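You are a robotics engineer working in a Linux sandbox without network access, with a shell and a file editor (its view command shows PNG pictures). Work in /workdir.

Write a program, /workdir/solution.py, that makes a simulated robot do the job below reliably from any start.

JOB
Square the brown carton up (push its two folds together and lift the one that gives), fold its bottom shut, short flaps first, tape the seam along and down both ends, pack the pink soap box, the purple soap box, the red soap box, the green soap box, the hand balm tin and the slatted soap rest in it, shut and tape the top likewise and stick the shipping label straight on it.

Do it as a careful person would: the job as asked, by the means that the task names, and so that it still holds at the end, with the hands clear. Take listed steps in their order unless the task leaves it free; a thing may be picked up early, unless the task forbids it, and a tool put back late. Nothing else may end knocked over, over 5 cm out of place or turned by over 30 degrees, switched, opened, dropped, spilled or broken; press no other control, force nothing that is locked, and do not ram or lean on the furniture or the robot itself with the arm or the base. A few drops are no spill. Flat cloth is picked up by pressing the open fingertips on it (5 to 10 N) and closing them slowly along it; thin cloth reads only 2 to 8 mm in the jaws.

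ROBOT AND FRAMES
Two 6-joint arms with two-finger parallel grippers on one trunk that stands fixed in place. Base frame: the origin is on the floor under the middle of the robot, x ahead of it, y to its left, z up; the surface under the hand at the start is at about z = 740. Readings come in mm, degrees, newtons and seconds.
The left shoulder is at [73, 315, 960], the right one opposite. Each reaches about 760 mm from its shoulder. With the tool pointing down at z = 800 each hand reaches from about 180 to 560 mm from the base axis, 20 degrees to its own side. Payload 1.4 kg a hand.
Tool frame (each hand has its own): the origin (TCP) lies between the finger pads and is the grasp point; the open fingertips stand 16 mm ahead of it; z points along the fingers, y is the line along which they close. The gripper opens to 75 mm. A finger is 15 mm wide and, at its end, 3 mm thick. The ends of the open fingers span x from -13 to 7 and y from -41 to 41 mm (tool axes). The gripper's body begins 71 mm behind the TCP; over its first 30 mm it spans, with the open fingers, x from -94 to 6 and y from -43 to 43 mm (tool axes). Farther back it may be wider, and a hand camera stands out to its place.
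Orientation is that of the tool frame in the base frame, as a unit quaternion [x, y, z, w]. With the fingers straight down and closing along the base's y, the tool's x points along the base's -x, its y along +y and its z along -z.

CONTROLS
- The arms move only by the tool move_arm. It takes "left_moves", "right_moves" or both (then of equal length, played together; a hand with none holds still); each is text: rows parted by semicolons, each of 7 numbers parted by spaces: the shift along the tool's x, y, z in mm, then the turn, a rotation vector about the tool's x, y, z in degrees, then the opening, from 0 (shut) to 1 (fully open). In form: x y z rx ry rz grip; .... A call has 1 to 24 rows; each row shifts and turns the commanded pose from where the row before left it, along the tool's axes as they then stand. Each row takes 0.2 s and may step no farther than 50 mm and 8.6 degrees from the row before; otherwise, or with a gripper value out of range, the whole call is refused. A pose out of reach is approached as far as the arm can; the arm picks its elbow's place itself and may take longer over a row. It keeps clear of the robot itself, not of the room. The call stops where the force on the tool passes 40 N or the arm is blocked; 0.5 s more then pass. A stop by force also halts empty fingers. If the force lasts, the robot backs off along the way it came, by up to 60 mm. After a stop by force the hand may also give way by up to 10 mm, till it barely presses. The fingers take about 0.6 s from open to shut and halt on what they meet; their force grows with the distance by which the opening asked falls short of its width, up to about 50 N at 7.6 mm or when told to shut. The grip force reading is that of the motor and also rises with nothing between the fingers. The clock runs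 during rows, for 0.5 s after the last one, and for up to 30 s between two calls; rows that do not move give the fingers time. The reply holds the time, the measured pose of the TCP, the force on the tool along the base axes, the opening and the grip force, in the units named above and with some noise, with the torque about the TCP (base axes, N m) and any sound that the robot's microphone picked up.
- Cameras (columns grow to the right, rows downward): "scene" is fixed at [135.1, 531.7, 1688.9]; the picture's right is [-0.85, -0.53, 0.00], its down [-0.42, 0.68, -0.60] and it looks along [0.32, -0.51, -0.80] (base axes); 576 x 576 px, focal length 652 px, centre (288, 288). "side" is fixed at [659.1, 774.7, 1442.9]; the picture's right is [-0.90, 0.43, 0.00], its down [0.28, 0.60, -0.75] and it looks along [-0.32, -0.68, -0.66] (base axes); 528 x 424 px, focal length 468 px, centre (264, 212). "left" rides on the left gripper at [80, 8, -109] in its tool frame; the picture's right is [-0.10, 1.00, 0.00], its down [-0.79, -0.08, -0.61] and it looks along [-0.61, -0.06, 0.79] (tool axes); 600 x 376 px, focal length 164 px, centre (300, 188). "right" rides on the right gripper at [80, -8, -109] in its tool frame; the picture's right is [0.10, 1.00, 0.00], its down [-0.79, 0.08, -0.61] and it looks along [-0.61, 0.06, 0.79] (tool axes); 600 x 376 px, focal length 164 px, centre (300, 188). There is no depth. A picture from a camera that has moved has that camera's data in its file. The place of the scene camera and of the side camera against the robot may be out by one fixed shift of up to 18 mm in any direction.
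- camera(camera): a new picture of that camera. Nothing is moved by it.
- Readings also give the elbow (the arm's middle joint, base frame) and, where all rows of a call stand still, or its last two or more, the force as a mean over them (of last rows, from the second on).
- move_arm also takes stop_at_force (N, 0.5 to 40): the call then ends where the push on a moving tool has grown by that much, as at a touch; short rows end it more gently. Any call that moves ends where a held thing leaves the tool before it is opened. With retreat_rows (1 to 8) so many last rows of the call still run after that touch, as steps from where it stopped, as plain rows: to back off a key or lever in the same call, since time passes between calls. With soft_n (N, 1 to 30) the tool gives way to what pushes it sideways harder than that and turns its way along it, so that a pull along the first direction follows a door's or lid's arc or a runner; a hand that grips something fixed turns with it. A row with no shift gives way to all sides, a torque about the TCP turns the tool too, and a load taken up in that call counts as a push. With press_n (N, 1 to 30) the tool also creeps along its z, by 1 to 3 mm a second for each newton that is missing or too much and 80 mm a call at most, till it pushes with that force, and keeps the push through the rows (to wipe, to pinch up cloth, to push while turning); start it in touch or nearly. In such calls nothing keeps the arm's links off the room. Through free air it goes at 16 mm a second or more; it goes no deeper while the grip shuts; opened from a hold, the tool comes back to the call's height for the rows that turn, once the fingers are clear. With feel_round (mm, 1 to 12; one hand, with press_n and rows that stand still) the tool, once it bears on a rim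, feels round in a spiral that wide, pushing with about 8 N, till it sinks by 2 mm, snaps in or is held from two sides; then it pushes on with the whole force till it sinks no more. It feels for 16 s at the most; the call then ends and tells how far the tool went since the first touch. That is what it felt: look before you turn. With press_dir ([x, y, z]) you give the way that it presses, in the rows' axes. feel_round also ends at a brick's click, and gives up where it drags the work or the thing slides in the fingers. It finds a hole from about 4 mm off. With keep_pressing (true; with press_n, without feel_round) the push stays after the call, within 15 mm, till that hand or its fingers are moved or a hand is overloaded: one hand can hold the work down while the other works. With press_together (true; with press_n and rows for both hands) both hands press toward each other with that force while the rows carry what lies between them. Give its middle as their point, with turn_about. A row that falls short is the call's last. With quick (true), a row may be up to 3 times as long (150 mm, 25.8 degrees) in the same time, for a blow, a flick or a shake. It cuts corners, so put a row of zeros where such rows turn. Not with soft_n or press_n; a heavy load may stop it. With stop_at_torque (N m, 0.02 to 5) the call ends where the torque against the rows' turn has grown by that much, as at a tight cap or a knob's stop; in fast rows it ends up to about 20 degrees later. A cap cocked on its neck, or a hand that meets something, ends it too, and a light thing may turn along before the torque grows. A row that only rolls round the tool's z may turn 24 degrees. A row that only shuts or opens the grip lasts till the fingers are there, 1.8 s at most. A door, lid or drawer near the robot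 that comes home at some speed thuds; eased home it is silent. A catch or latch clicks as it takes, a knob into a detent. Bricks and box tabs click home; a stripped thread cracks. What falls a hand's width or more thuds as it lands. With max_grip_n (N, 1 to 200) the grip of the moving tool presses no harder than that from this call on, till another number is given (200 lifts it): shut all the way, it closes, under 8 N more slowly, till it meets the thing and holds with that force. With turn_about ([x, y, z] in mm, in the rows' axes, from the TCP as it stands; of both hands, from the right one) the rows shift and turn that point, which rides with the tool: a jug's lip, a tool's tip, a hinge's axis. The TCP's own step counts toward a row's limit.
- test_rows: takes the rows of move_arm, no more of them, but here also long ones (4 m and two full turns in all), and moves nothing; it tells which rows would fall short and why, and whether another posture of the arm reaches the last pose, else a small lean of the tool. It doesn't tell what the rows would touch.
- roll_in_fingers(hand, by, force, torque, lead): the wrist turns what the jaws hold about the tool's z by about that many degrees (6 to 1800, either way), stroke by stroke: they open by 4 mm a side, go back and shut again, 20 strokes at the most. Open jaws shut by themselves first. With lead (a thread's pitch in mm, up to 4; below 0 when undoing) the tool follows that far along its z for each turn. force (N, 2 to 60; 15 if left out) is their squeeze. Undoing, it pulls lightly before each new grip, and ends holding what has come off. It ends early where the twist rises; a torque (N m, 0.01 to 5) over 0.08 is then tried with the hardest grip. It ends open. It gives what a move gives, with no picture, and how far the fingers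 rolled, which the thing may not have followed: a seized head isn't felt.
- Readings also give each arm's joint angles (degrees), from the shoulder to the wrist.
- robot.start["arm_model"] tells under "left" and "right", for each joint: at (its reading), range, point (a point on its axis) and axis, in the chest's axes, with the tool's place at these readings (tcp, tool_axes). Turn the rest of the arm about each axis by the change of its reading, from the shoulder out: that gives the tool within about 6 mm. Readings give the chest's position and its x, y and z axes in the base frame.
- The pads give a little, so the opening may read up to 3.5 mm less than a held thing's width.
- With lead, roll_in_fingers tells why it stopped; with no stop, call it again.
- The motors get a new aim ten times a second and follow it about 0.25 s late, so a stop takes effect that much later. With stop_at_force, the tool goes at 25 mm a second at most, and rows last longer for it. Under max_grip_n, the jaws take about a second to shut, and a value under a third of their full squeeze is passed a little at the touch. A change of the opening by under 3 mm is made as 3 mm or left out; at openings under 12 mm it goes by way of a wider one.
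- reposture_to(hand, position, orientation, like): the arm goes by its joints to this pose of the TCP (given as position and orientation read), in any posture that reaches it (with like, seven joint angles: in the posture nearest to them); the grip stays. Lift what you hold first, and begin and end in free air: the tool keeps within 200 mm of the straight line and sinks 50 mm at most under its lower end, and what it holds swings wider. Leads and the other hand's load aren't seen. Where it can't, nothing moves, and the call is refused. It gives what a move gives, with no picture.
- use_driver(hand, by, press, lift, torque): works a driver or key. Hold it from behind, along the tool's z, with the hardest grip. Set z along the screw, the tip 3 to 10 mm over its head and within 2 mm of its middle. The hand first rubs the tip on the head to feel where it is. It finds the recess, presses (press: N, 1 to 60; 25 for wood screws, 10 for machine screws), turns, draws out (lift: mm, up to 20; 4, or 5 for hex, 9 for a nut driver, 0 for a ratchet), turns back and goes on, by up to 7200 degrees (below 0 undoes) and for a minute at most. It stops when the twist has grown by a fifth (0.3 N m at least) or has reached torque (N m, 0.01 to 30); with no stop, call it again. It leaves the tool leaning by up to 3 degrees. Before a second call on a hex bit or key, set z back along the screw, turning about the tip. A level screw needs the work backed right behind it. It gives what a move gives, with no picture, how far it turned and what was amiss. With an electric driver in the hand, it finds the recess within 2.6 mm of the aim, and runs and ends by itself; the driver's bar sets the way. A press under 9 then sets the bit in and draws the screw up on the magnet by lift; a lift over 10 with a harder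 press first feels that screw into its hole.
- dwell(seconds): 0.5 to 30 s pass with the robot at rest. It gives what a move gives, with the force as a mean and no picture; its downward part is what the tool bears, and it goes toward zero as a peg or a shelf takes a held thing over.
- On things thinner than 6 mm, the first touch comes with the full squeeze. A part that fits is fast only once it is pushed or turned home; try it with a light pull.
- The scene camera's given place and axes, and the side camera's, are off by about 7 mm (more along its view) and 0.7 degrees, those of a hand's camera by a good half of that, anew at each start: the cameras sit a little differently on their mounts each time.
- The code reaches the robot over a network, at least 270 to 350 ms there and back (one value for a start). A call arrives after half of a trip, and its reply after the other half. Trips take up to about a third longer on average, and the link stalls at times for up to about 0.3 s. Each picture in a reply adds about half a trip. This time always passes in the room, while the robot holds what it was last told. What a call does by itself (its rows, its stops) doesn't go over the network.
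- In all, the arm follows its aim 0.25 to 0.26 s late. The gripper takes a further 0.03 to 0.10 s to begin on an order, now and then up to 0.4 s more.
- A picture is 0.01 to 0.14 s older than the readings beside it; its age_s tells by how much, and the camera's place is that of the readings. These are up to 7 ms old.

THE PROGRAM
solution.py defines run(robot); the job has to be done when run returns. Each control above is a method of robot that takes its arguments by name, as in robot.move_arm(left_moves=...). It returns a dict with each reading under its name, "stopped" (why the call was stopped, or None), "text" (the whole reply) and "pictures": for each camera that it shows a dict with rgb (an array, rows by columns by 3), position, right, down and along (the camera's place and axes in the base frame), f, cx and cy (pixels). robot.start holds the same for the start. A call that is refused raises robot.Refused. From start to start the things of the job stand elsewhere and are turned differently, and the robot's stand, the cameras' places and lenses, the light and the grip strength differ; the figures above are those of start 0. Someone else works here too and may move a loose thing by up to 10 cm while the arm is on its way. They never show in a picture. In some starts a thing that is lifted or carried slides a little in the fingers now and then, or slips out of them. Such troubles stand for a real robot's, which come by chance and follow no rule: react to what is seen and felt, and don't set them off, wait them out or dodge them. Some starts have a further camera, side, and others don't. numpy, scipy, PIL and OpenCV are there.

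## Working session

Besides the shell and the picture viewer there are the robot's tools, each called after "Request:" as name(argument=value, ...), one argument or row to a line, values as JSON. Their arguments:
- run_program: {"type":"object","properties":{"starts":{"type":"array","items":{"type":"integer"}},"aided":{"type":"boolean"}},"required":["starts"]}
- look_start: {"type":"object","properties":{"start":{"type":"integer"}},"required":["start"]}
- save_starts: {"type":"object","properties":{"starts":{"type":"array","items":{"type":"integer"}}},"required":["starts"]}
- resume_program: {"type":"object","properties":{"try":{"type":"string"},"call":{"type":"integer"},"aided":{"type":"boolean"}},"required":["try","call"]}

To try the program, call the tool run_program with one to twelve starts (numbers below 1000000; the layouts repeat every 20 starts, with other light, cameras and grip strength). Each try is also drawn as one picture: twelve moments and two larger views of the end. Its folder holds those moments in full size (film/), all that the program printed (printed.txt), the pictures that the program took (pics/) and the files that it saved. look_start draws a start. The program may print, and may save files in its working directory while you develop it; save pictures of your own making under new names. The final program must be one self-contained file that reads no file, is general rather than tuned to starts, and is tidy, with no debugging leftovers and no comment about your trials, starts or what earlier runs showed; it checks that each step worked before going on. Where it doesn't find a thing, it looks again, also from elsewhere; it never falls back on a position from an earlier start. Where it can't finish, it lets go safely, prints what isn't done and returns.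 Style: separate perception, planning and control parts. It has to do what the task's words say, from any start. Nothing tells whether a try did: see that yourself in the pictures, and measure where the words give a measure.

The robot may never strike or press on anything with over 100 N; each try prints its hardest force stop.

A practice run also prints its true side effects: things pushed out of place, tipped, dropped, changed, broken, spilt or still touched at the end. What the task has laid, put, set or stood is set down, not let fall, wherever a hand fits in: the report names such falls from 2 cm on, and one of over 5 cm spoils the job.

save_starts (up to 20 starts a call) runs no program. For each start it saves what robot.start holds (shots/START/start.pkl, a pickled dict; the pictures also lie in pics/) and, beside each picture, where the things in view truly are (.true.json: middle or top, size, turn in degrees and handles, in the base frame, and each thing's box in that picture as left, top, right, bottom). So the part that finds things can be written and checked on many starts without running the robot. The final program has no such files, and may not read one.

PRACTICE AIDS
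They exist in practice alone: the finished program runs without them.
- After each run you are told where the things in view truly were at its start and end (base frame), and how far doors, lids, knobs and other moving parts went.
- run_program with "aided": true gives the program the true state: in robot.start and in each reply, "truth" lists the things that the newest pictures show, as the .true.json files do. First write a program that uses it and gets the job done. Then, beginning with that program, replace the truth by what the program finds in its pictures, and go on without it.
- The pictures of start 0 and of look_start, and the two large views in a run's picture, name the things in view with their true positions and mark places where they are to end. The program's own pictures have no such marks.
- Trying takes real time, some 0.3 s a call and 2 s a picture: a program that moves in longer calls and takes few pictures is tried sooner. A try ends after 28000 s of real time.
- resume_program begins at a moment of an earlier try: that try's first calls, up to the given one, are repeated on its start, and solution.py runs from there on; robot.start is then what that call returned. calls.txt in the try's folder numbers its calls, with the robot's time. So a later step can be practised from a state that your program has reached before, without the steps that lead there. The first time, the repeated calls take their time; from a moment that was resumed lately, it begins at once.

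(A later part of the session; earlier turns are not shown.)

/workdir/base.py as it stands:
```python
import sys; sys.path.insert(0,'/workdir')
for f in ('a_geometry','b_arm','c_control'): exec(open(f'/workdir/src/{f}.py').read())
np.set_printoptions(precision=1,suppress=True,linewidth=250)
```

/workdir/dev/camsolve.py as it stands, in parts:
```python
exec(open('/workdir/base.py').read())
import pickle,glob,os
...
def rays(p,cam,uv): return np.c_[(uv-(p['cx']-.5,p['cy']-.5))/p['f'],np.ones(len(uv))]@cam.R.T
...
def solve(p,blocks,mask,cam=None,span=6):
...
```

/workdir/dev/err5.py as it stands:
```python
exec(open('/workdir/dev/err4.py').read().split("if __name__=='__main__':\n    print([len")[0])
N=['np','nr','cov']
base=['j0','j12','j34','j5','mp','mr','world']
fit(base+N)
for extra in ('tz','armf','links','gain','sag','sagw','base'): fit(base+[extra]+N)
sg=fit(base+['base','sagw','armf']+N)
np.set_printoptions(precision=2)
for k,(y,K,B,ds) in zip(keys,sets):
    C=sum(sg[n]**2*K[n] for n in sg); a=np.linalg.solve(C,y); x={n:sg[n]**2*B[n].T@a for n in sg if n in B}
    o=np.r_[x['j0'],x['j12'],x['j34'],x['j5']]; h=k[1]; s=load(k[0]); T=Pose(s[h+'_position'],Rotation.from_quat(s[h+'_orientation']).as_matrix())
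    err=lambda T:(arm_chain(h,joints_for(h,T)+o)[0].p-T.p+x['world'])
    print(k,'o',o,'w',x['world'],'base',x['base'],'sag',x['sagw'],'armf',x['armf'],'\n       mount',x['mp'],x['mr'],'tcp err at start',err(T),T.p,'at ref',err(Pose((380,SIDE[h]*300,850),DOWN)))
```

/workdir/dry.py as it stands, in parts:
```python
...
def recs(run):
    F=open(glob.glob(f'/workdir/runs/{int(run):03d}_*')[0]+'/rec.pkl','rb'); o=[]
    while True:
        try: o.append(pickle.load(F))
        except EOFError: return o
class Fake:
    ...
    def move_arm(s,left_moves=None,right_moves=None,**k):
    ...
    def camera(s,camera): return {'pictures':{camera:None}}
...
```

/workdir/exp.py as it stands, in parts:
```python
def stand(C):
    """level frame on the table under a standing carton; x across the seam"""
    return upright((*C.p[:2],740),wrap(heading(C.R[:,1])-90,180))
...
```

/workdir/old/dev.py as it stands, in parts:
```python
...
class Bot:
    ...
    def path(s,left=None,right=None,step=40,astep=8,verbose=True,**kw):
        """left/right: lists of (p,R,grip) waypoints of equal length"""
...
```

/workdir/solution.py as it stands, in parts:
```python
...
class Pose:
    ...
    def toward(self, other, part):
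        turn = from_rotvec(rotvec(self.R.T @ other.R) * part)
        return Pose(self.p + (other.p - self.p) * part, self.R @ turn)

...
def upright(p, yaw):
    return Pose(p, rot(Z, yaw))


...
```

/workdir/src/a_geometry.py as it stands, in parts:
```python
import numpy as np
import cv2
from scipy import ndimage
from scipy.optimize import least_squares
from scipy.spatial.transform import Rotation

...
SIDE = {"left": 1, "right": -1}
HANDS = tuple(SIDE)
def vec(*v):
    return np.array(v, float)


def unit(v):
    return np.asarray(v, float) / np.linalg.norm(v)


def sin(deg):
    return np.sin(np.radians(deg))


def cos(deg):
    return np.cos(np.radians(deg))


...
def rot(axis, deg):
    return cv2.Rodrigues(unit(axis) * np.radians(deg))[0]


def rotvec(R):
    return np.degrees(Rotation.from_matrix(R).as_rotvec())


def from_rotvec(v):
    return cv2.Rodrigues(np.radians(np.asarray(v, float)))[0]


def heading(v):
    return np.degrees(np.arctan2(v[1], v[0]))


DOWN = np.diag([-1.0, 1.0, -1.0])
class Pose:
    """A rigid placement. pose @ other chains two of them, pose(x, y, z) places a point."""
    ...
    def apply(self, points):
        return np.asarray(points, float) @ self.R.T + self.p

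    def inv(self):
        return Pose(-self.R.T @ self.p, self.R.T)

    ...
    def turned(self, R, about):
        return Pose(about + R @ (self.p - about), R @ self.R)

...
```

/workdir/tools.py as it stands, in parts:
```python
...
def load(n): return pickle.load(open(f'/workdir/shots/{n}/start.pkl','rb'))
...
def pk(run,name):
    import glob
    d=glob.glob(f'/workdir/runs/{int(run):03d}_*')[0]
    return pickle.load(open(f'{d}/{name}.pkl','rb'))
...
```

View /workdir/tmp/a.png

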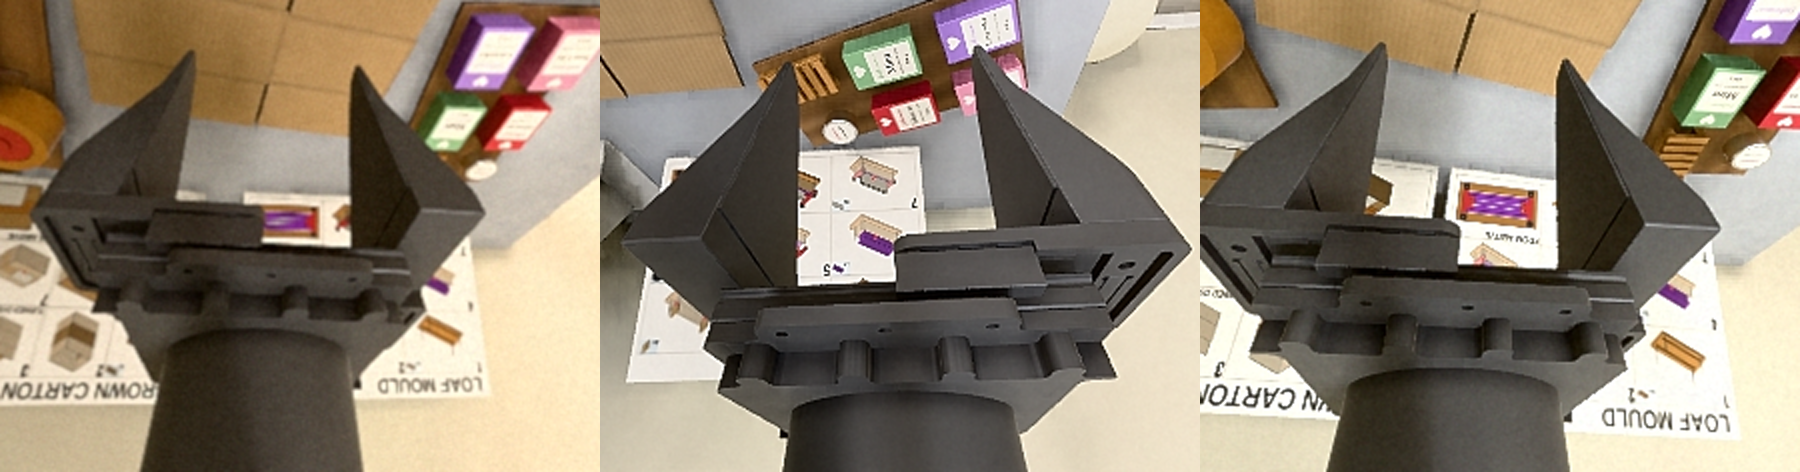

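```bash
cd /workdir; python3 dev/err5.py 2>&1 | tail -17; mkdir -p old/src1; cp src/* old/src1/; cp lib1.py old/src1/; cp base.py old/base1.py; sed -i 's#/workdir/src/#/workdir/old/src1/#' old/base1.py; sed -i 's#/workdir/base.py#/workdir/old/base1.py#' dev/camsolve.py dev/err*.py dev/layouts.py
```

```text
145.5 {'j0': 0.27, 'j12': 0.5, 'j34': 1.87, 'j5': 2.63, 'mp': 3.26, 'mr': 0.22, 'world': 7.4, 'base': 0.5, 'sagw': 0.41, 'armf': 2.19, 'np': 0.25, 'nr': 0.11, 'cov': 1.06}
(0, 'left') o [ 0.26  0.55 -0.04  0.96 -0.81  3.17] w [ 4.71 -5.04 -1.18] base [ 0.47 -0.48] sag [ 0.52  0.41 -0.04] armf [-1.9   1.04 -0.1 ] 
       mount [1.96 2.43 3.04] [0.08 0.09 0.07] tcp err at start [ 3.1  -6.33 -3.28] [204.4 514.8 967.4] at ref [-0.03 -3.55 -3.15]
(0, 'right') o [-0.13 -0.1  -0.41 -3.7   0.33 -1.2 ] w [-16.01   1.68  -3.19] base [-0.63 -0.53] sag [0.23 0.24 0.03] armf [-4.26 -0.77 -0.28] 
       mount [ 2.52  1.61 -9.63] [ 0.03  0.01 -0.04] tcp err at start [-4.25 13.44 -2.32] [271.4 -30.3 967.8] at ref [ 2.25  0.96 -3.56]
(3, 'left') o [ 0.17  0.51 -0.3   1.27 -0.67  3.17] w [ 8.05 -4.34 -2.36] base [ 0.29 -0.27] sag [ 0.47  0.34 -0.02] armf [-2.32  1.31 -0.21] 
       mount [1.72 0.12 0.46] [0.15 0.04 0.04] tcp err at start [ 4.08 -2.49 -2.2 ] [303.6 254.3 967.4] at ref [ 3.64 -2.92 -3.04]
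(3, 'right') o [ 0.26  0.69  0.36  2.44 -0.61 -1.38] w [14.53  3.36 -1.22] base [-0.16 -0.7 ] sag [0.41 0.26 0.13] armf [-2.08 -1.16 -0.11] 
       mount [-4.46 -2.43 -5.65] [0.14 0.15 0.17] tcp err at start [ 6.43 -6.26 -4.88] [269.4 -46.3 967.7] at ref [ 0.87  1.94 -3.64]
(8, 'left') o [-0.06  0.67  0.04 -2.56  0.16 -2.34] w [-8.66  1.14 -1.01] base [ 0.5  -0.91] sag [ 0.39  0.31 -0.03] armf [-2.71  1.04 -0.09] 
       mount [ 2.13 -0.86 -1.94] [-0.11  0.22  0.12] tcp err at start [-0.79  6.58 -5.19] [231.8 495.3 968.1] at ref [ 0.58 -0.56 -6.46]
(8, 'right') o [ 0.57  0.48  0.25  2.1  -2.68  0.23] w [10.96  6.31 -2.67] base [ 0.13 -0.49] sag [0.25 0.43 0.07] armf [-3.23  0.18 -0.23] 
       mount [ 1.86 -0.97 -1.6 ] [ 0.13 -0.08 -0.08] tcp err at start [ 7.18 -3.94 -6.22] [271.2 -39.6 967.7] at ref [-0.21  1.78 -3.94]
(13, 'left') o [ 0.22  0.61 -0.67 -3.39  0.23  0.88] w [-18.1   -5.07  -1.02] base [ 0.24 -0.52] sag [ 0.34  0.41 -0.06] armf [-1.55  1.27 -0.09] 
       mount [ 4.02 -0.4  -4.94] [-0.5   0.29  0.18] tcp err at start [-0.72 -3.97 -2.99] [274.3 282.3 967.7] at ref [-0.98 -2.42 -4.24]
(13, 'right') o [-0.06  0.17  0.27 -1.29 -0.38 -5.01] w [-3.28  4.26 -0.08] base [-0.16 -0.39] sag [0.32 0.49 0.07] armf [-2.7  -1.04 -0.01] 
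       mount [-1.39  2.18 -1.38] [-0.27  0.22  0.15] tcp err at start [ 1.08  2.77 -2.94] [272.9 -23.2 991.9] at ref [ 0.36 -1.03 -2.76]
```

```bash
cd /workdir; cat > src/b_arm.py <<'E'
# --------------------------------------------------------------------------------------
# The arms' build
# --------------------------------------------------------------------------------------
SHOULDER_OUT, UPPER_ARM, FOREARM, FOREARM_RISE, WRIST_LINK = 20.0, 264.0, 245.0, 60.0, 74.0
TCP_FROM_WRIST = vec(44, 0, 166)
HAND_MASS_CENTRE = vec(-40, 0, -100)
FINGERTIP = 16.0
FULL_OPENING = 75.0
# azimuth, shoulder, elbow, wrist pitch, wrist swing, roll
JOINT_LOW = vec(-140, -88, 2, -86, -88, -118)
JOINT_HIGH = vec(140, 118, 175, 86, 88, 118)
JOINT_STIFFNESS = vec(300, 300, 300, 15, 14, 11)  # N m per radian
WRIST_SAG = vec(0, 0, 0, 0.0037, 0.0037, 0)  # degrees per mm of the hand's lever
TOOL_AT_ZERO = np.array([[0, 0, 1], [0, 1, 0], [-1, 0, 0]], float)


def other(hand):
    return HANDS[1 - HANDS.index(hand)]


def arm_base(hand):
    return vec(60, 300 * SIDE[hand], 960)


def joints_for(hand, pose, longer=0.0):
    """The joint angles that give this tool pose, or None beyond the arm's length."""
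    wrist = pose.apply(-TCP_FROM_WRIST) - arm_base(hand)
    azimuth = heading(wrist)
    R = rot(Z, -azimuth) @ pose.R
    swing = np.degrees(np.arcsin(max(-1, min(1, R[1, 2]))))
    pitch = heading((R[0, 2], -R[2, 2]))
    out = math.hypot(*wrist[:2]) - SHOULDER_OUT - longer - WRIST_LINK * cos(pitch)
    up = wrist[2] + WRIST_LINK * sin(pitch)
    fore, span = math.hypot(FOREARM, FOREARM_RISE), math.hypot(out, up)
    if not 40 < span < UPPER_ARM + fore - 3:
        return None
    bend = math.acos((UPPER_ARM ** 2 + span ** 2 - fore ** 2) / (2 * UPPER_ARM * span))
    upper = heading((out, up)) + math.degrees(bend)
    lower = heading((out - UPPER_ARM * cos(upper), up - UPPER_ARM * sin(upper)))
    lower -= heading((FOREARM, FOREARM_RISE))
    roll = heading(((rot(Y, pitch) @ rot(Z, swing) @ TOOL_AT_ZERO).T @ R)[:, 0])
    return vec(azimuth, 90 - upper, upper - lower, pitch + lower, swing, roll)


def arm_chain(hand, q, longer=0.0):
    """The tool pose, and a point and the direction of each joint's axis."""
    p, R = arm_base(hand), np.eye(3)
    links = (((0, 0, 0), Z, q[0]), ((SHOULDER_OUT + longer, 0, 0), Y, q[1] - 90), ((UPPER_ARM, 0, 0), Y, q[2]),
             ((FOREARM, 0, FOREARM_RISE), Y, q[3]), ((WRIST_LINK, 0, 0), Z, q[4]), ((0, 0, 0), X, q[5]))
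    points, axes = np.empty((2, 6, 3))
    for i, (offset, axis, angle) in enumerate(links):
        p, R = p + R @ offset, R @ rot(axis, angle)
        points[i], axes[i] = p, R @ axis
    R = R @ TOOL_AT_ZERO
    return Pose(p + R @ TCP_FROM_WRIST, R), points, axes


def joint_torques(points, axes, force, at):
    """The torque (N mm) that a force at a point puts on each joint."""
    return ((at - points) @ cross_matrix(force) * axes).sum(axis=1)


class Arm:
    """An arm as it truly stands. Its readings are off by small errors that calibration finds:
    six joint offsets, the tool's shift in a middling pose, the base's tilt, the length, the camera's mount."""

    SPREAD = vec(0.3, 0.4, 0.4, 2.2, 2.2, 2.8, 2.5, 2.5, 5, 0.3, 0.3, 1, 3.5, 3.5, 8, 0.3, 0.3, 0.3)

    def __init__(self, hand, given_mount, errors=None):
        self.hand, self.given_mount = hand, given_mount
        self.errors = np.zeros(len(self.SPREAD)) if errors is None else errors
        side = SIDE[hand]
        usual = vec(0, 0.45, 0, 0, 0, 0, 0.5, -1.5 * side, -3.8, 0.2 * side, -0.5, -2.5, 0, 0, 0, 0, 0, 0)
        self.offsets, shift, tilt, (self.longer,), mount = np.split(usual + self.errors, (6, 9, 11, 12))
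        self.mount = given_mount @ Pose(mount[:3], from_rotvec(mount[3:]))
        middling = Pose((380, 300 * side, 850), DOWN)
        drift = arm_chain(hand, joints_for(hand, middling) + self.offsets)[0].p - middling.p
        self.stand = Pose(shift - drift).turned(from_rotvec((*tilt, 0)), arm_base(hand))
        self.unstand = self.stand.inv()

    def _slack(self, q):
        pose, points, axes = arm_chain(self.hand, q)
        return self.offsets + WRIST_SAG * joint_torques(points, axes, -Z, pose.apply(HAND_MASS_CENTRE))

    def at(self, q):
        """Where the tool truly is at these joint readings."""
        return self.stand @ arm_chain(self.hand, q + self._slack(q), self.longer)[0]

    def joints(self, pose):
        """The joint readings at which the tool truly has this pose, or None beyond the arm's length."""
        q = joints_for(self.hand, self.unstand @ pose, self.longer)
        return None if q is None else q - self._slack(q)

    def true(self, read):
        q = joints_for(self.hand, read)
        return read if q is None else self.at(q)

    def to_read(self, pose):
        q = self.joints(pose)
        return pose if q is None else arm_chain(self.hand, q)[0]

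    def margin(self, pose):
        """Degrees left to the nearest joint stop; below zero where the pose is out of reach."""
        q = self.joints(pose)
        return -99.0 if q is None else min((q - JOINT_LOW).min(), (JOINT_HIGH - q).min())


def under_load(hand, pose, *loads):
    """What to aim at so that the soft arm rests at pose while it exerts loads: (force, point)."""
    q = joints_for(hand, pose)
    if q is None:
        return pose
    _, points, axes = arm_chain(hand, q)
    torque = sum(joint_torques(points, axes, force, at) for force, at in loads) / 1000
    return arm_chain(hand, q + np.degrees(torque / JOINT_STIFFNESS))[0]


def tip_pose(point, R, tip=(0, 0, FINGERTIP)):
    """The tool pose that puts the middle between the fingertips, or another spot of the tool, at this point."""
    return Pose(point - R @ tip, R)


@functools.cache
def hand_balls(opening):
    """Balls (x, y, z, radius) in the tool frame that cover a hand; the first three cover its camera."""
    balls = [(82, 0, -112, 20), (45, 0, -109, 9), (15, 0, -109, 9), (-44, 0, -120, 33), (-44, 0, -160, 36)]
    balls += [(x, y, -86, 18) for x in (-79, -56, -32, -9) for y in (-28, 0, 28)]
    for side in (1, -1):
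        for x, y, z, r in ((2, 1.5, 13, 3), (-7, 1.5, 13, 3), (1, 3, 0, 6), (-11, 3, 0, 6), (-2, 6, -20, 9),
                           (-22, 6, -20, 9), (-5, 11, -44, 13), (-32, 11, -44, 13), (-8, 12, -62, 13),
                           (-45, 12, -62, 13), (-82, 10, -64, 12)):
            balls.append((x, side * (opening / 2 + y), z, r))
    return np.array(balls, float)


def placed(pose, balls):
    balls = np.reshape(balls, (-1, 4))
    return np.c_[pose.apply(balls[:, :3]), balls[:, 3]]


def arm_balls(hand, pose, opening):
    """Balls in the base frame that cover the hand, the wrist and the forearm."""
    balls = placed(pose, hand_balls(round(opening)))
    q = joints_for(hand, pose)
    if q is None:
        return balls
    _, points, axes = arm_chain(hand, q)
    wrist = [(*(points[4] + 54 * axes[4]), 33), (*points[3], 48), (*points[2], 55)]
    fore = [(*(points[2] + (points[3] - points[2]) * part), 42) for part in (0.25, 0.5, 0.75)]
    return np.vstack([balls, wrist, fore])


def ball_gap(a, b):
    return (cdist(a[:, :3], b[:, :3]) - a[:, None, 3] - b[None, :, 3]).min()


E
python3 - <<'E'
s=open('/workdir/src/a_geometry.py').read()
s=s.replace("import numpy as np\nimport cv2\nfrom scipy import ndimage\nfrom scipy.optimize import least_squares\n","import functools\nimport itertools\nimport math\n\nimport cv2\nimport numpy as np\nfrom scipy.spatial.distance import cdist\n")
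s=s.replace("np.sin(np.radians(deg))","math.sin(math.radians(deg))").replace("np.cos(np.radians(deg))","math.cos(math.radians(deg))")
s=s.replace("return cv2.Rodrigues(unit(axis) * np.radians(deg))[0]",'"""The turn about a unit axis."""\n    return cv2.Rodrigues(axis * math.radians(deg))[0]')
s=s.replace("np.degrees(np.arctan2(v[1], v[0]))","math.degrees(math.atan2(v[1], v[0]))\n\n\ndef cross_matrix(v):\n    return np.array([[0, -v[2], v[1]], [v[2], 0, -v[0]], [-v[1], v[0], 0]], float)")
open('/workdir/src/a_geometry.py','w').write(s)
E
cat > base.py <<'E'
import sys,glob,pickle,os,time; sys.path.insert(0,'/workdir')
for _f in sorted(glob.glob('/workdir/src/[a-x]_*.py')): exec(compile(open(_f).read(),_f,'exec'))
np.set_printoptions(precision=1,suppress=True,linewidth=250)
E
mv src/c_control.py src/f_control.py
cat > dev/design.py <<'E'
exec(open('/workdir/base.py').read())
import dry
rng=np.random.default_rng(1)
def mount(h): s=SIDE[h]; return Pose((80.3,8*s,-109.4),Rotation.from_matrix(np.c_[(-.097*s,.995,0),(-.787,-.077*s,-.612),(-.609,-.059*s,.791)]).as_matrix())
h='left'; A0=Arm(h,mount(h)); K=18; As=[Arm(h,mount(h),np.eye(K)[i]*Arm.SPREAD) for i in range(K)]
def jac(q,cam):
    f=(lambda a:a.at(q)@a.mount) if cam else (lambda a:a.at(q)); P=f(A0)
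    J=np.array([np.r_[(Q:=f(a)).p-P.p,rotvec(Q.R@P.R.T)] for a in As]).T
    c=vec(380,0,740); S=np.array([np.r_[X,0,0,0],np.r_[Y,0,0,0],np.r_[np.radians(np.cross(Z,P.p-c)),Z]]).T*(100,100,20)
    return np.c_[J,-S]
work=[]
for r in (14,24,41,48,52,53,55,56,57,59,60,61):
    for d in dry.recs(r)[::3]:
        for hh in HANDS:
            q=joints_for(hh,Pose(d[hh+'_position'],Rotation.from_quat(d[hh+'_orientation']).as_matrix()))
            if q is not None and d[hh+'_position'][2]<960: work.append(q*((1,1,1,1,1,1) if hh=='left' else (-1,1,1,1,-1,-1)))
M=np.mean([(lambda J:J[:3].T@J[:3]+J[3:].T@J[3:]*4)(jac(q,0)) for q in work],0)
C=[]
while len(C)<1500:
    q=rng.uniform((-65,-40,50,-70,-50,-105),(15,60,150,78,50,105)); T=A0.at(q); cam=T@A0.mount; B=arm_balls(h,T,75)
    if (B[:,2]-B[:,3]).min()<875 or (B[:-4,0]-B[:-4,3]).min()<150 or (B[:,0]+B[:,3]-np.maximum(B[:,2]-740,0)*.55).max()>470 or T.p[1]<-20 or (B[:,1]-B[:,3]).min()<-110: continue
    pts=cam.inv().apply([(x,y,745) for x in (260,380,500) for y in (-180,-20,140,320)]); uv=pts[:,:2]/np.maximum(pts[:,2:],1)*164
    seen=(np.abs(uv)<(285,175)).all(1)&~((np.abs(uv[:,0])<np.interp(uv[:,1],(-30,60),(15,90)))&(uv[:,1]>-30))&(pts[:,2]>50)
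    d=np.linalg.norm(pts[seen],axis=1).mean() if seen.any() else 1e9
    if seen.sum()<11 or d>480 or cam.p[2]<930: continue
    J=jac(q,1); k=d/350
    # errors are a turn of the camera round what it looks at, plus small independent parts
    c=vec(380,60,745); Tw=np.array([np.r_[np.radians(np.cross(a,cam.p-c)),a] for a in np.eye(3)]).T
    N=Tw@np.diag(np.square([.15*k,.15*k,.08*k]))@Tw.T+np.diag(np.square([.5*k,.5*k,.8*k,.1,.1,.1]))
    C.append((q,J.T@np.linalg.solve(N,J),T,d))
for tips in (0,1):
    H0=np.eye(K+3)
    if tips:
        Jt=np.array([a.mount.inv()(0,0,16)-A0.mount.inv()(0,0,16) for a in As]).T; Jt=np.c_[Jt,np.zeros((3,3))]/np.c_[[.6,.6,1.]]; H0+=Jt.T@Jt
    cost=lambda H:np.sqrt(np.trace(np.linalg.solve(H,M)))
    for n in (4,5,6,8):
        S=list(rng.integers(0,len(C),n))
        for it in range(3):
            for i in range(n):
                H=H0+sum(C[j][1] for k,j in enumerate(S) if k!=i); S[i]=int(np.argmin([cost(H+c[1]) for c in C]))
        print(tips,n,round(cost(H0+sum(C[j][1] for j in S)),2))
        if n==6:
            for j in S: print('   ',C[j][0].round(0),C[j][2].p,C[j][2].R[:,2]*10,round(C[j][3]))
E
time python3 dev/design.py
```

```text
Still running in the background as job /tmp/bash_jobs.1000/40f087f2431e (pid 9322).
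```

```bash
cd /workdir; kill -- -$(cat /tmp/bash_jobs.1000/40f087f2431e/pid); python3 - <<'E'
s=open('dev/design.py').read()
s=s.replace("while len(C)<1500:\n    q=rng.uniform((-65,-40,50,-70,-50,-105),(15,60,150,78,50,105)); T=A0.at(q); cam=T@A0.mount; B=arm_balls(h,T,75)\n",
"""t0=time.time(); why=np.zeros(4,int)
while len(C)<1000 and time.time()-t0<60:
    T=Pose(rng.uniform((200,0,890),(450,380,1080)),from_rotvec(rng.uniform((-45,-40,0),(30,30,0)))@rot(Z,rng.uniform(-170,110))@DOWN); why[0]+=1
    if A0.margin(T)<6: continue
    q=A0.joints(T); cam=T@A0.mount; B=arm_balls(h,T,75); why[1]+=1
""").replace("    pts=cam.inv()","    why[2]+=1; pts=cam.inv()").replace("seen.sum()<11","seen.sum()<10").replace("(B[:-4,0]-B[:-4,3]).min()<150","((B[:,0]-B[:,3]<60)&(np.abs(B[:,1])<110)|(B[:,0]-B[:,3]<150)&(B[:,2]-B[:,3]<925)).any()").replace("for tips in","print(why,len(C))\nfor tips in").replace(".max()>470",".max()>500")
open('dev/design.py','w').write(s)
E
time timeout 300 python3 dev/design.py
```

```text
[31286 14617 13060     0] 1000
0 4 1.44
0 5 1.31
0 6 1.26
    [ -3.  42.  75.  75. -43.   2.] [409.3 167.  915.4] [-1.9 -6.7 -7.1] 378
    [-53.  22.  97.  68.  40. -37.] [311.2 113.6 923.5] [ 4.6  4.8 -7.5] 370
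    [-57. -27. 160. -10.   6. -64.] [211.9  23.6 920.6] [ 5.4 -6.4 -5.5] 406
    [-38.   6. 125.  46.  24. 107.] [357.8 201.  898.1] [ 2.9  3.  -9.1] 377
    [ -1.   7. 123.  79. -39. -81.] [245.7 157.2 956.3] [-3.9 -6.1 -6.9] 420
    [-67. -56. 147.  40.  14. 105.] [ 220.6  124.7 1021.5] [ 5.  -5.8 -6.4] 476
0 8 1.12
1 4 1.4
1 5 1.25
1 6 1.19
    [ -1.   7. 123.  79. -39. -81.] [245.7 157.2 956.3] [-3.9 -6.1 -6.9] 420
    [ -3.  42.  75.  75. -43.   2.] [409.3 167.  915.4] [-1.9 -6.7 -7.1] 378
    [-61.  14. 110.  65.  25. 105.] [299.4  90.1 920.7] [ 3.1  3.4 -8.9] 366
    [ -9.  -9. 133.  22.  21.  42.] [378.5 337.8 932.2] [ 5.6  2.8 -7.8] 450
    [-16.  37.  52.  78. -43. -35.] [ 430.4   51.9 1052.3] [-0.4 -7.  -7.2] 451
    [-57. -27. 160. -10.   6. -64.] [211.9  23.6 920.6] [ 5.4 -6.4 -5.5] 406
1 8 1.08
real	0m19.324s
user	0m18.734s
sys	0m0.156s
```

```bash
cd /workdir; python3 - <<'E'
from tools import *
import glob,pickle
for r,n in ((52,'z'),(57,'c'),(59,'a'),(41,'c'),(24,'u5'),(14,'e1')):
    T=pk(r,n)['truth']; print(r,n,[(''.join(w[0] for w in t['name'][13:].split()),t.get('pivot',t.get('centre',t.get('top')))[2],round(t.get('now',0))) for t in T if 'carton' in t['name']])
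print([t for t in pk(59,'n3')['truth'] if 'carton' not in t['name'] and 'soap' not in t['name']])
import dry
for r in (52,):
    for d in dry.recs(r)[:14]: print(d['n'],np.round(d['left_position']-d['aim']['left'][0],1),d['left_ft_force'],d['left_gripper_width'],d['left_gripper_force'])
print(dry.recs(59)[3]['text'])
E
```

```text
52 z [('', 792.0, 0), ('rtf', 839.0, 1), ('ltf', 839.0, 1), ('btf', 843.0, 1), ('ftf', 843.0, 0), ('rw', 792.0, 88), ('lw', 792.0, 88), ('bw', 792.0, 92)]
57 c [('', 792.0, 0), ('i', 748.0, 0), ('ftf', 843.0, 51), ('btf', 843.0, 51), ('bw', 792.0, 90), ('ltf', 839.0, 87), ('rtf', 839.0, 87), ('bbf', 742.0, 90), ('fbf', 742.0, 90), ('lw', 792.0, 90)]
59 a [('', 792.0, 0), ('ltf', 839.0, 90), ('ftf', 843.0, 90), ('lw', 792.0, 90), ('btf', 843.0, 90), ('bw', 792.0, 90), ('rtf', 839.0, 90), ('rw', 792.0, 90)]
41 c [('', 871.0, 0), ('i', 916.0, 0), ('fbf', 922.0, 53), ('bbf', 922.0, 46), ('lbf', 918.0, 89), ('bw', 871.0, 92), ('rbf', 918.0, 88), ('lw', 871.0, 88), ('rw', 871.0, 88)]
24 u5 [('', 871.0, 0), ('i', 916.0, 0), ('bbf', 922.0, -8), ('rbf', 918.0, 0), ('bw', 871.0, 93), ('rw', 871.0, 87), ('fbf', 922.0, 1), ('lbf', 918.0, 0), ('lw', 871.0, 87)]
14 e1 [('', 742.0, 0), ('i', 823.0, 0), ('bw', 903.0, 93), ('btf', 905.0, 0), ('bbf', 905.0, 0), ('rw', 743.0, 87), ('lw', 904.0, 87), ('rtf', 823.0, 0)]
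[{'name': 'shipping label', 'centre': [521.0, -464.0, 826.0], 'size': [76.0, 114.0, 0.0], 'yaw': -95.0, 'tilt': 0, 'foot_top_z': [825.0, 827.0]}, {'name': 'packing tool board', 'centre': [492.0, -399.0, 745.0], 'size': [250.0, 320.0, 11.0], 'yaw': -95.0, 'tilt': 0, 'foot_top_z': [740.0, 751.0]}, {'name': 'label feeder', 'centre': [547.0, -466.0, 788.0], 'size': [120.0, 118.0, 75.0], 'yaw': -95.0, 'tilt': 0, 'foot_top_z': [751.0, 826.0]}, {'name': 'red tape gun', 'centre': [508.0, -322.0, 780.0], 'size': [307.0, 125.0, 58.0], 'yaw': -4.0, 'tilt': 0, 'foot_top_z': [751.0, 809.0], 'handles': [[413.0, -333.0, 780.0]]}, {'name': 'order board', 'centre': [460.0, 296.0, 745.0], 'size': [170.0, 330.0, 11.0], 'yaw': -82.0, 'tilt': 0, 'foot_top_z': [740.0, 751.0]}]
1 [0.  0.1 0. ] [0.9, -0.4, 0.8] 0.0 41.8
2 [-0.1 -0.6 -0.7] [1.4, 0.1, -0.7] 75.0 0.2
3 [-0.7  1.1  0.3] [0.2, 0.6, 1.2] 75.0 0.0
4 [-1.3  0.9 -0.6] [0.0, -0.4, -0.4] 55.0 11.6
5 [-2.4  0.3 -2.1] [-0.2, 0.4, -3.2] 55.0 11.4
6 [-1.8  1.7 -1.6] [-0.8, 0.9, -1.0] 55.0 11.2
7 [-1.7  2.1 -1.9] [-1.5, 1.5, -1.0] 55.0 11.6
9 [-1.   2.2  2.1] [-0.4, 0.0, -0.3] 55.0 11.5
11 [-1.6  1.3  1.9] [0.4, -0.4, -0.7] 55.0 11.9
12 [-1.2  1.5  0.9] [-1.0, 0.4, 0.1] 66.0 0.0
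13 [ 0.5 -0.4  0.8] [-1.0, 1.5, -1.7] 66.0 0.0
16 [-0.6 -2.5 -1.1] [3.3, -1.0, 0.0] 74.8 0.0
17 [-0.1  0.2  1.9] [-0.1, 0.1, 2.1] 74.8 0.0
18 [-1.5  1.2  1.1] [-1.7, 0.1, 1.5] 74.8 0.0
time_s: 740.1
left_position: [360.9, -1.0, 859.3]
left_orientation: [0.208, 0.95, -0.064, 0.223]
left_ft_force: [-3.1, -1.0, 23.5]
left_torque: [0.03, 0.03, 0.08]
left_gripper_width: 36.1
left_gripper_force: 5.6
left_joint angles: [46.1, 24.6, 0.0, 104.0, 25.7, 97.9, 19.6]
left_elbow: [150.0, 206.0, 1200.1]
right_position: [570.3, -86.9, 1006.8]
right_orientation: [-0.428, 0.666, 0.337, 0.509]
right_ft_force: [2.2, -1.5, -6.0]
right_torque: [-0.35, -0.8, -0.03]
right_gripper_width: 22.0
right_gripper_force: 55.6
right_joint angles: [9.5, 28.9, 0.0, 90.6, -3.9, 36.0, -20.3]
right_elbow: [205.1, -276.0, 1190.9]
right joints allow a turn about the tool's z of: [130.0, -100.0]
chest position: [-0.1, -0.1, 960.0]
chest axes: [[1.0, 0.0, 0.0002], [0.0, 1.0, 0.0001], [-0.0002, -0.0001, 1.0]]
heard: rip
stops so far: 1, the hardest at 48 N
```

```bash
cd /workdir; cat > src/c_things.py <<'E'
# --------------------------------------------------------------------------------------
# The things of the job
# --------------------------------------------------------------------------------------
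TABLE = 740.0


class Solid:
    """A box, or a drum round its z axis. stuff says how it looks; without stuff it only hides and hinders."""

    def __init__(self, pose, size, stuff=None, drum=False):
        self.pose, self.size, self.stuff, self.drum = pose, np.array(size, float), stuff, drum


class Solids:
    """Several solids, stacked for quick questions."""

    def __init__(self, solids):
        self.R = np.array([s.pose.R for s in solids])
        self.p = np.array([s.pose.p for s in solids])
        self.half = np.array([s.size for s in solids]) / 2

    def gaps(self, balls):
        """The distance from each solid to the nearest ball."""
        beyond = np.abs((balls[None, :, :3] - self.p[:, None]) @ self.R) - self.half[:, None]
        distance = np.linalg.norm(np.maximum(beyond, 0), axis=2) + np.minimum(beyond.max(axis=2), 0)
        return (distance - balls[:, 3]).min(axis=1)

    def gap(self, balls):
        return self.gaps(balls).min()

    def hits(self, origin, rays):
        """How far along each ray (in ray lengths) each solid is met."""
        start = (origin - self.p)[:, None] @ self.R
        ahead = rays[None] @ self.R + 1e-9
        a, b = (-self.half[:, None] - start) / ahead, (self.half[:, None] - start) / ahead
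        near, far = np.minimum(a, b).max(axis=2), np.maximum(a, b).min(axis=2)
        return np.where((near < far) & (near > 0), near, np.inf)


class Room:
    """What stands where: the solids and the pose of each thing, by name."""

    def __init__(self):
        self.poses = {}
        self.solids = {"table": [Solid(Pose((500, 0, TABLE - 50)), (1400, 2400, 100))],
                       "robot": [Solid(Pose((20, 0, 865)), (220, 760, 60)), Solid(Pose((0, 0, 1200)), (60, 60, 700))]}

    def put(self, name, pose, solids=None):
        self.poses[name] = pose
        self.solids[name] = SHAPES[name](pose) if solids is None else solids

    def remove(self, name):
        self.solids.pop(name, None)

    def without(self, *names):
        return [solid for name, solids in self.solids.items() if name not in names for solid in solids]

    def obstacles(self, *but):
        return Solids(self.without(*but))


# The carton's own frame lies in the middle of the squared tube: x across the seam, y along it, z through it.
CARD = 3.5
HALF_WIDTH, HALF_LENGTH, FLAP = 81.7, 111.7, 80.0  # to the middle of the card
LONG_HINGE, SHORT_HINGE = 50.5, 46.5
OPEN, SHUT = (0, 0, 0, 0), (90, 90, 90, 90)  # the long flaps at -x and +x, the short ones at -y and +y
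ON_FLAPS, ON_BOTTOM = LONG_HINGE + FLAP + 0.5, LONG_HINGE + CARD / 2  # height of the middle as it stands
FLAT_SHEAR = 2.0
FOLD_LEFT, FOLD_RIGHT = 110.0, -270.0  # of the flat carton, from the middle of the wall that lies lowest


def carton_solids(middle, upper=OPEN, lower=OPEN, shear=90.0):
    across = vec(sin(shear), -cos(shear), 0) * (HALF_WIDTH - CARD / 2)
    first = -X * (HALF_WIDTH - CARD / 2)
    along = Y * (HALF_LENGTH - CARD / 2)
    walls = ((first, 180), (first + 2 * across, 0), (first + across - along, shear + 180), (first + across + along, shear))
    solids = []
    for i, (centre, facing) in enumerate(walls):
        length, hinge = (2 * HALF_LENGTH, LONG_HINGE) if i < 2 else (2 * HALF_WIDTH, SHORT_HINGE)
        wall = middle @ upright(centre, facing) @ Pose(X * CARD / 2)
        solids.append(Solid(wall, (CARD, length, 2 * hinge), "card"))
        for end, angle in ((1, upper[i]), (-1, lower[i])):
            flap = wall @ Pose(end * hinge * Z, rot(Y, -end * angle)) @ Pose(end * FLAP / 2 * Z)
            solids.append(Solid(flap, (CARD, length - 9, FLAP), "card"))
    return solids


def lying_carton(place, shear=FLAT_SHEAR):
    """The carton on a long wall, an open end toward the robot; place is under the middle of that wall."""
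    return carton_solids(place @ Pose(Z * (HALF_WIDTH + CARD / 2), np.c_[Z, Y, -X]), shear=shear)


def resting(size, stuff, drum=False):
    return lambda place: [Solid(place @ Pose(Z * size[2] / 2), size, stuff, drum)]


# The gun's frame: origin in the handle, x toward the head, z along the roller's axle (up where it lies).
BOARD = 11.0
GUN_HALF, GUN_WEIGHT, GUN_MASS_CENTRE = 29.0, 4.8, vec(124, 10, 0)
ROLL, ROLL_RADIUS = vec(125, 21, 0), 57.0
ROLLER, ROLLER_RADIUS = vec(232, -32, 0), 14.0
HANDLE_WIDTH = 24.0


def gun_solids(gun):
    return [Solid(gun @ Pose((5, 0, 0)), (124, HANDLE_WIDTH, 28), "red"),
            Solid(gun @ Pose(ROLL), (2 * ROLL_RADIUS, 2 * ROLL_RADIUS, 50), "tape", drum=True),
            Solid(gun @ Pose(ROLL + 27 * Z), (66, 66, 4), "red", drum=True),
            Solid(gun @ Pose((215, -24, 0)), (62, 44, 56))]


# The label's frame: origin in its middle, x along it, into the feeder.
LABEL_SIZE, FEEDER_HEIGHT = vec(114, 76, 0.3), 75.0


def feeder_solids(label):
    return [Solid(label, LABEL_SIZE, "white"),
            Solid(label @ Pose((26, 0, -FEEDER_HEIGHT / 2 - 0.5)), (118, 120, FEEDER_HEIGHT), "dark")]


# In the order of packing. Each has its length along x.
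SOAP = (82, 54, 31)
GOODS = {"pink soap box": (SOAP, "pink"), "purple soap box": (SOAP, "purple"), "red soap box": (SOAP, "red"),
         "green soap box": (SOAP, "green"), "hand balm tin": ((49, 49, 24), "white"),
         "slatted soap rest": ((90, 52, 19), "slats")}
SHAPES = {name: resting(size, stuff, drum=size[0] == size[1]) for name, (size, stuff) in GOODS.items()}
SHAPES.update({"goods board": resting((330, 170, BOARD), "wood"), "tool board": resting((320, 250, BOARD), "wood"),
               "carton": lying_carton, "gun": gun_solids, "feeder": feeder_solids})


E
cat > src/e_plan.py <<'E'
# --------------------------------------------------------------------------------------
# Planning
# --------------------------------------------------------------------------------------
def route(arm, start, goal, opening, obstacles, other_arm, held=(), room_wanted=22.0):
    """Poses from start to goal that keep the arm and what it holds (balls in the tool frame) clear,
    and by how many mm the best way found falls short of that."""

    def gap(q):
        pose = arm.at(q)
        balls = np.vstack([arm_balls(arm.hand, pose, opening), placed(pose, held)])
        return min(obstacles.gap(balls), ball_gap(balls, other_arm) - 15)

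    q0, q1 = arm.joints(start), arm.joints(goal)
    if q0 is None or q1 is None:
        return [goal], 0.0
    gap0, gap1 = gap(q0), gap(q1)
    chance = np.random.default_rng(0)
    best, least = None, np.inf
    for trial in range(400):
        spread = vec(12, 14, 14, 14, 8, 8) * min(1.8, 0.4 + trial / 40)
        parts = np.sort(chance.uniform(0, 1, 0 if trial == 0 else 1 if trial < 80 else 2))
        vias = [np.clip(q0 + (q1 - q0) * t + chance.normal(size=6) * spread, JOINT_LOW + 5, JOINT_HIGH - 5)
                for t in parts]
        knots = [q0, *vias, q1]
        way = np.vstack([np.linspace(a, b, int(np.abs((b - a) * (1.5, 1.5, 1, 1, 1, 0.7)).max() / 6) + 2)[1:]
                         for a, b in zip(knots, knots[1:])])
        short = 0.0
        for i in chance.permutation(len(way)):
            wanted = min(room_wanted, gap0 - 1 + 4 * (i + 1), gap1 - 1 + 4 * (len(way) - 1 - i))
            short = max(short, wanted - gap(way[i]))
            if short >= least:
                break
        if short < least:
            best, least = way, short
        if least == 0:
            break
    return [arm.at(q) for q in best[:-1]] + [goal], least


def parked(hand):
    return tip_pose(vec(290, 350 * SIDE[hand], 1010), rot(Y, -12) @ DOWN)


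def survey_poses(hand):
    """Views of the table from postures unlike enough to show all of an arm's errors."""
    postures = ((-24, -8, 100, 68, 0, -24), (-9, -9, 133, 22, 21, 42), (-3, 42, 75, 75, -43, 2),
                (-1, 7, 123, 79, -39, -81), (-57, -27, 160, -10, 6, -64), (-53, 22, 97, 68, 40, -37),
                (-61, 14, 110, 65, 25, 105))
    mirror = vec(SIDE[hand], 1, 1, 1, SIDE[hand], SIDE[hand])
    return [arm_chain(hand, mirror * posture)[0] for posture in postures]


E
cat > src/f_control.py <<'E'
# --------------------------------------------------------------------------------------
# Control: the arms
# --------------------------------------------------------------------------------------
class Trouble(Exception):
    """A step didn't work."""


def camera_pose(picture):
    axes = np.c_[picture["right"], picture["down"], picture["along"]]
    return Pose(picture["position"], Rotation.from_matrix(axes).as_matrix())


class Arms:
    """Moves the hands through true poses in the base frame and keeps their readings."""

    def __init__(self, robot):
        self.robot = robot
        self.reading = robot.start
        self.heard = []
        self.told = {hand: self.read_pose(hand) for hand in HANDS}
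        self.opening = {hand: min(self.width(hand), FULL_OPENING) for hand in HANDS}
        self.model = {hand: Arm(hand, self.told[hand].inv() @ camera_pose(robot.start["pictures"][hand]))
                      for hand in HANDS}

    def read_pose(self, hand):
        turn = Rotation.from_quat(self.reading[hand + "_orientation"])
        return Pose(self.reading[hand + "_position"], turn.as_matrix())

    def pose(self, hand):
        return self.model[hand].true(self.read_pose(hand))

    def aim(self, hand):
        return self.model[hand].true(self.told[hand])

    def tip(self, hand):
        return self.pose(hand)(0, 0, FINGERTIP)

    def force(self, hand):
        return vec(*self.reading[hand + "_ft_force"])

    def width(self, hand):
        return self.reading[hand + "_gripper_width"]

    def balls(self, hand):
        return arm_balls(hand, self.pose(hand), self.width(hand))

    def move(self, ways, openings=None, step=40.0, turn=8.0, **options):
        """Leads each hand through its pose or list of poses, in time with the other. False if it was stopped."""
        ways = {hand: [self.model[hand].to_read(pose) for pose in ([way] if isinstance(way, Pose) else way)]
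                for hand, way in ways.items()}
        self.opening.update(openings or {})
        rows = {hand: [] for hand in ways}
        last = dict(self.told)
        for goals in zip(*ways.values()):
            legs = [(hand, last[hand], goal) for hand, goal in zip(ways, goals)]
            count = max(max(np.linalg.norm(b.p - a.p) / step, np.linalg.norm(rotvec(a.R.T @ b.R)) / turn)
                        for _, a, b in legs)
            count = max(1, math.ceil(count - 1e-6))
            for hand, a, b in legs:
                rows[hand] += [a.toward(b, (i + 1) / count) for i in range(count)]
                last[hand] = b
        for first in range(0, len(next(iter(rows.values()))), 24):
            moves = {hand + "_moves": self._rows(hand, rows[hand][first:first + 24]) for hand in ways}
            self._take(self.robot.move_arm(**moves, **options))
            if self.reading["stopped"] or "out of reach" in self.reading["text"]:
                self.resync(*ways)
                return False
        return True

    def go(self, hand, way, opening=None, **options):
        return self.move({hand: way}, None if opening is None else {hand: opening}, **options)

    def grip(self, hand, opening, **options):
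        self.opening[hand] = opening
        self._take(self.robot.move_arm(**{hand + "_moves": self._rows(hand, [self.told[hand]])}, **options))
        return self.width(hand)

    def dwell(self, seconds):
        self._take(self.robot.dwell(seconds=seconds))

    def resync(self, *hands):
        """Takes where the hands are for what they were told: true after a stop and in free air."""
        for hand in hands:
            self.told[hand] = self.read_pose(hand)

    def picture(self, hand):
        return self.robot.camera(camera=hand)["pictures"][hand]

    def _take(self, reading):
        self.reading = reading
        for line in reading["text"].splitlines():
            if line.startswith("heard:"):
                self.heard += [sound.strip() for sound in line[6:].split(",")]

    def _rows(self, hand, poses):
        rows = []
        for pose in poses:
            leg = self.told[hand].inv() @ pose
            numbers = (*leg.p, *rotvec(leg.R), self.opening[hand] / FULL_OPENING)
            rows.append(" ".join(f"{number:.4f}" for number in numbers))
            self.told[hand] = pose
        return ";".join(rows)


E
cat > tmp/exp_survey.py <<'E'
import pickle
def run(robot):
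    a=Arms(robot); room=Room(); room.solids['all']=[Solid(Pose((450,0,795)),(700,1400,90)),Solid(Pose((700,0,900),rot(Y,32)),(100,900,500))]
    def travel(h,P,o=None):
        way,s=route(a.model[h],a.aim(h),P,75,room.obstacles(),a.balls(other(h)))
        ok=a.go(h,way,o,step=48,turn=8.5)
        if s or not ok: print('short',s,ok)
    out=dict(start={k:v for k,v in robot.start.items()},views=[])
    travel('left',parked('left'))
    for h in ('right','left'):
        for P in survey_poses(h):
            travel(h,P,0); r=robot.camera(camera=h); out['views'].append((h,r,a.reading))
        travel(h,parked(h))
    pickle.dump(out,open('survey.pkl','wb'))
E
cat > mk <<'E'
#!/bin/bash
# ./mk [extra files]: dev build;  ./mk final: the program alone
cd /workdir
if [ "$1" = final ]; then cat src/[a-x]_*.py > solution.py; else cat src/[a-x]_*.py ${@:-src/y_dev.py} > solution.py; fi
python3 -m py_compile solution.py
E
./mk tmp/exp_survey.py; python3 - <<'E'
exec(open('/workdir/base.py').read())
import tools,dry
G={}; exec(open('solution.py').read(),G); os.chdir('tmp')
for n in (0,4,19):
    f=dry.Fake(tools.load(n)); G['run'](f); room=Room()
    P=[{h:Pose(r[h+'_position'],Rotation.from_quat(r[h+'_orientation']).as_matrix()) for h in HANDS} for r in f.trace]
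    print(f.r['time_s'],min(ball_gap(*[arm_balls(h,p[h],75) for h in HANDS]) for p in P),min(room.obstacles().gap(arm_balls(h,p[h],75)) for p in P for h in HANDS))
print([(p.p,p.R[:,2]*10) for p in survey_poses('left')])
E
```

```text
63.8 233.92612622254478 33.94373574542294
63.8 166.1180507430097 33.944985417774774
63.2 233.92599857684718 33.94462885442658
[(array([ 303.5,  172. , 1033.6]), array([ 3.1, -1.4, -9.4])), (array([380.2, 337.3, 934.1]), array([ 5.7,  2.7, -7.7])), (array([412. , 169.3, 915.4]), array([-1.9, -6.7, -7.2])), (array([244.8, 158.5, 960.2]), array([-3.9, -6.2, -6.8])), (array([212.4,  24.9, 923.4]), array([ 5.4, -6.4, -5.4])), (array([310. , 111.8, 926.2]), array([ 4.6,  4.6, -7.6])), (array([300.2,  90.8, 923.2]), array([ 3. ,  3.3, -9. ]))]
```

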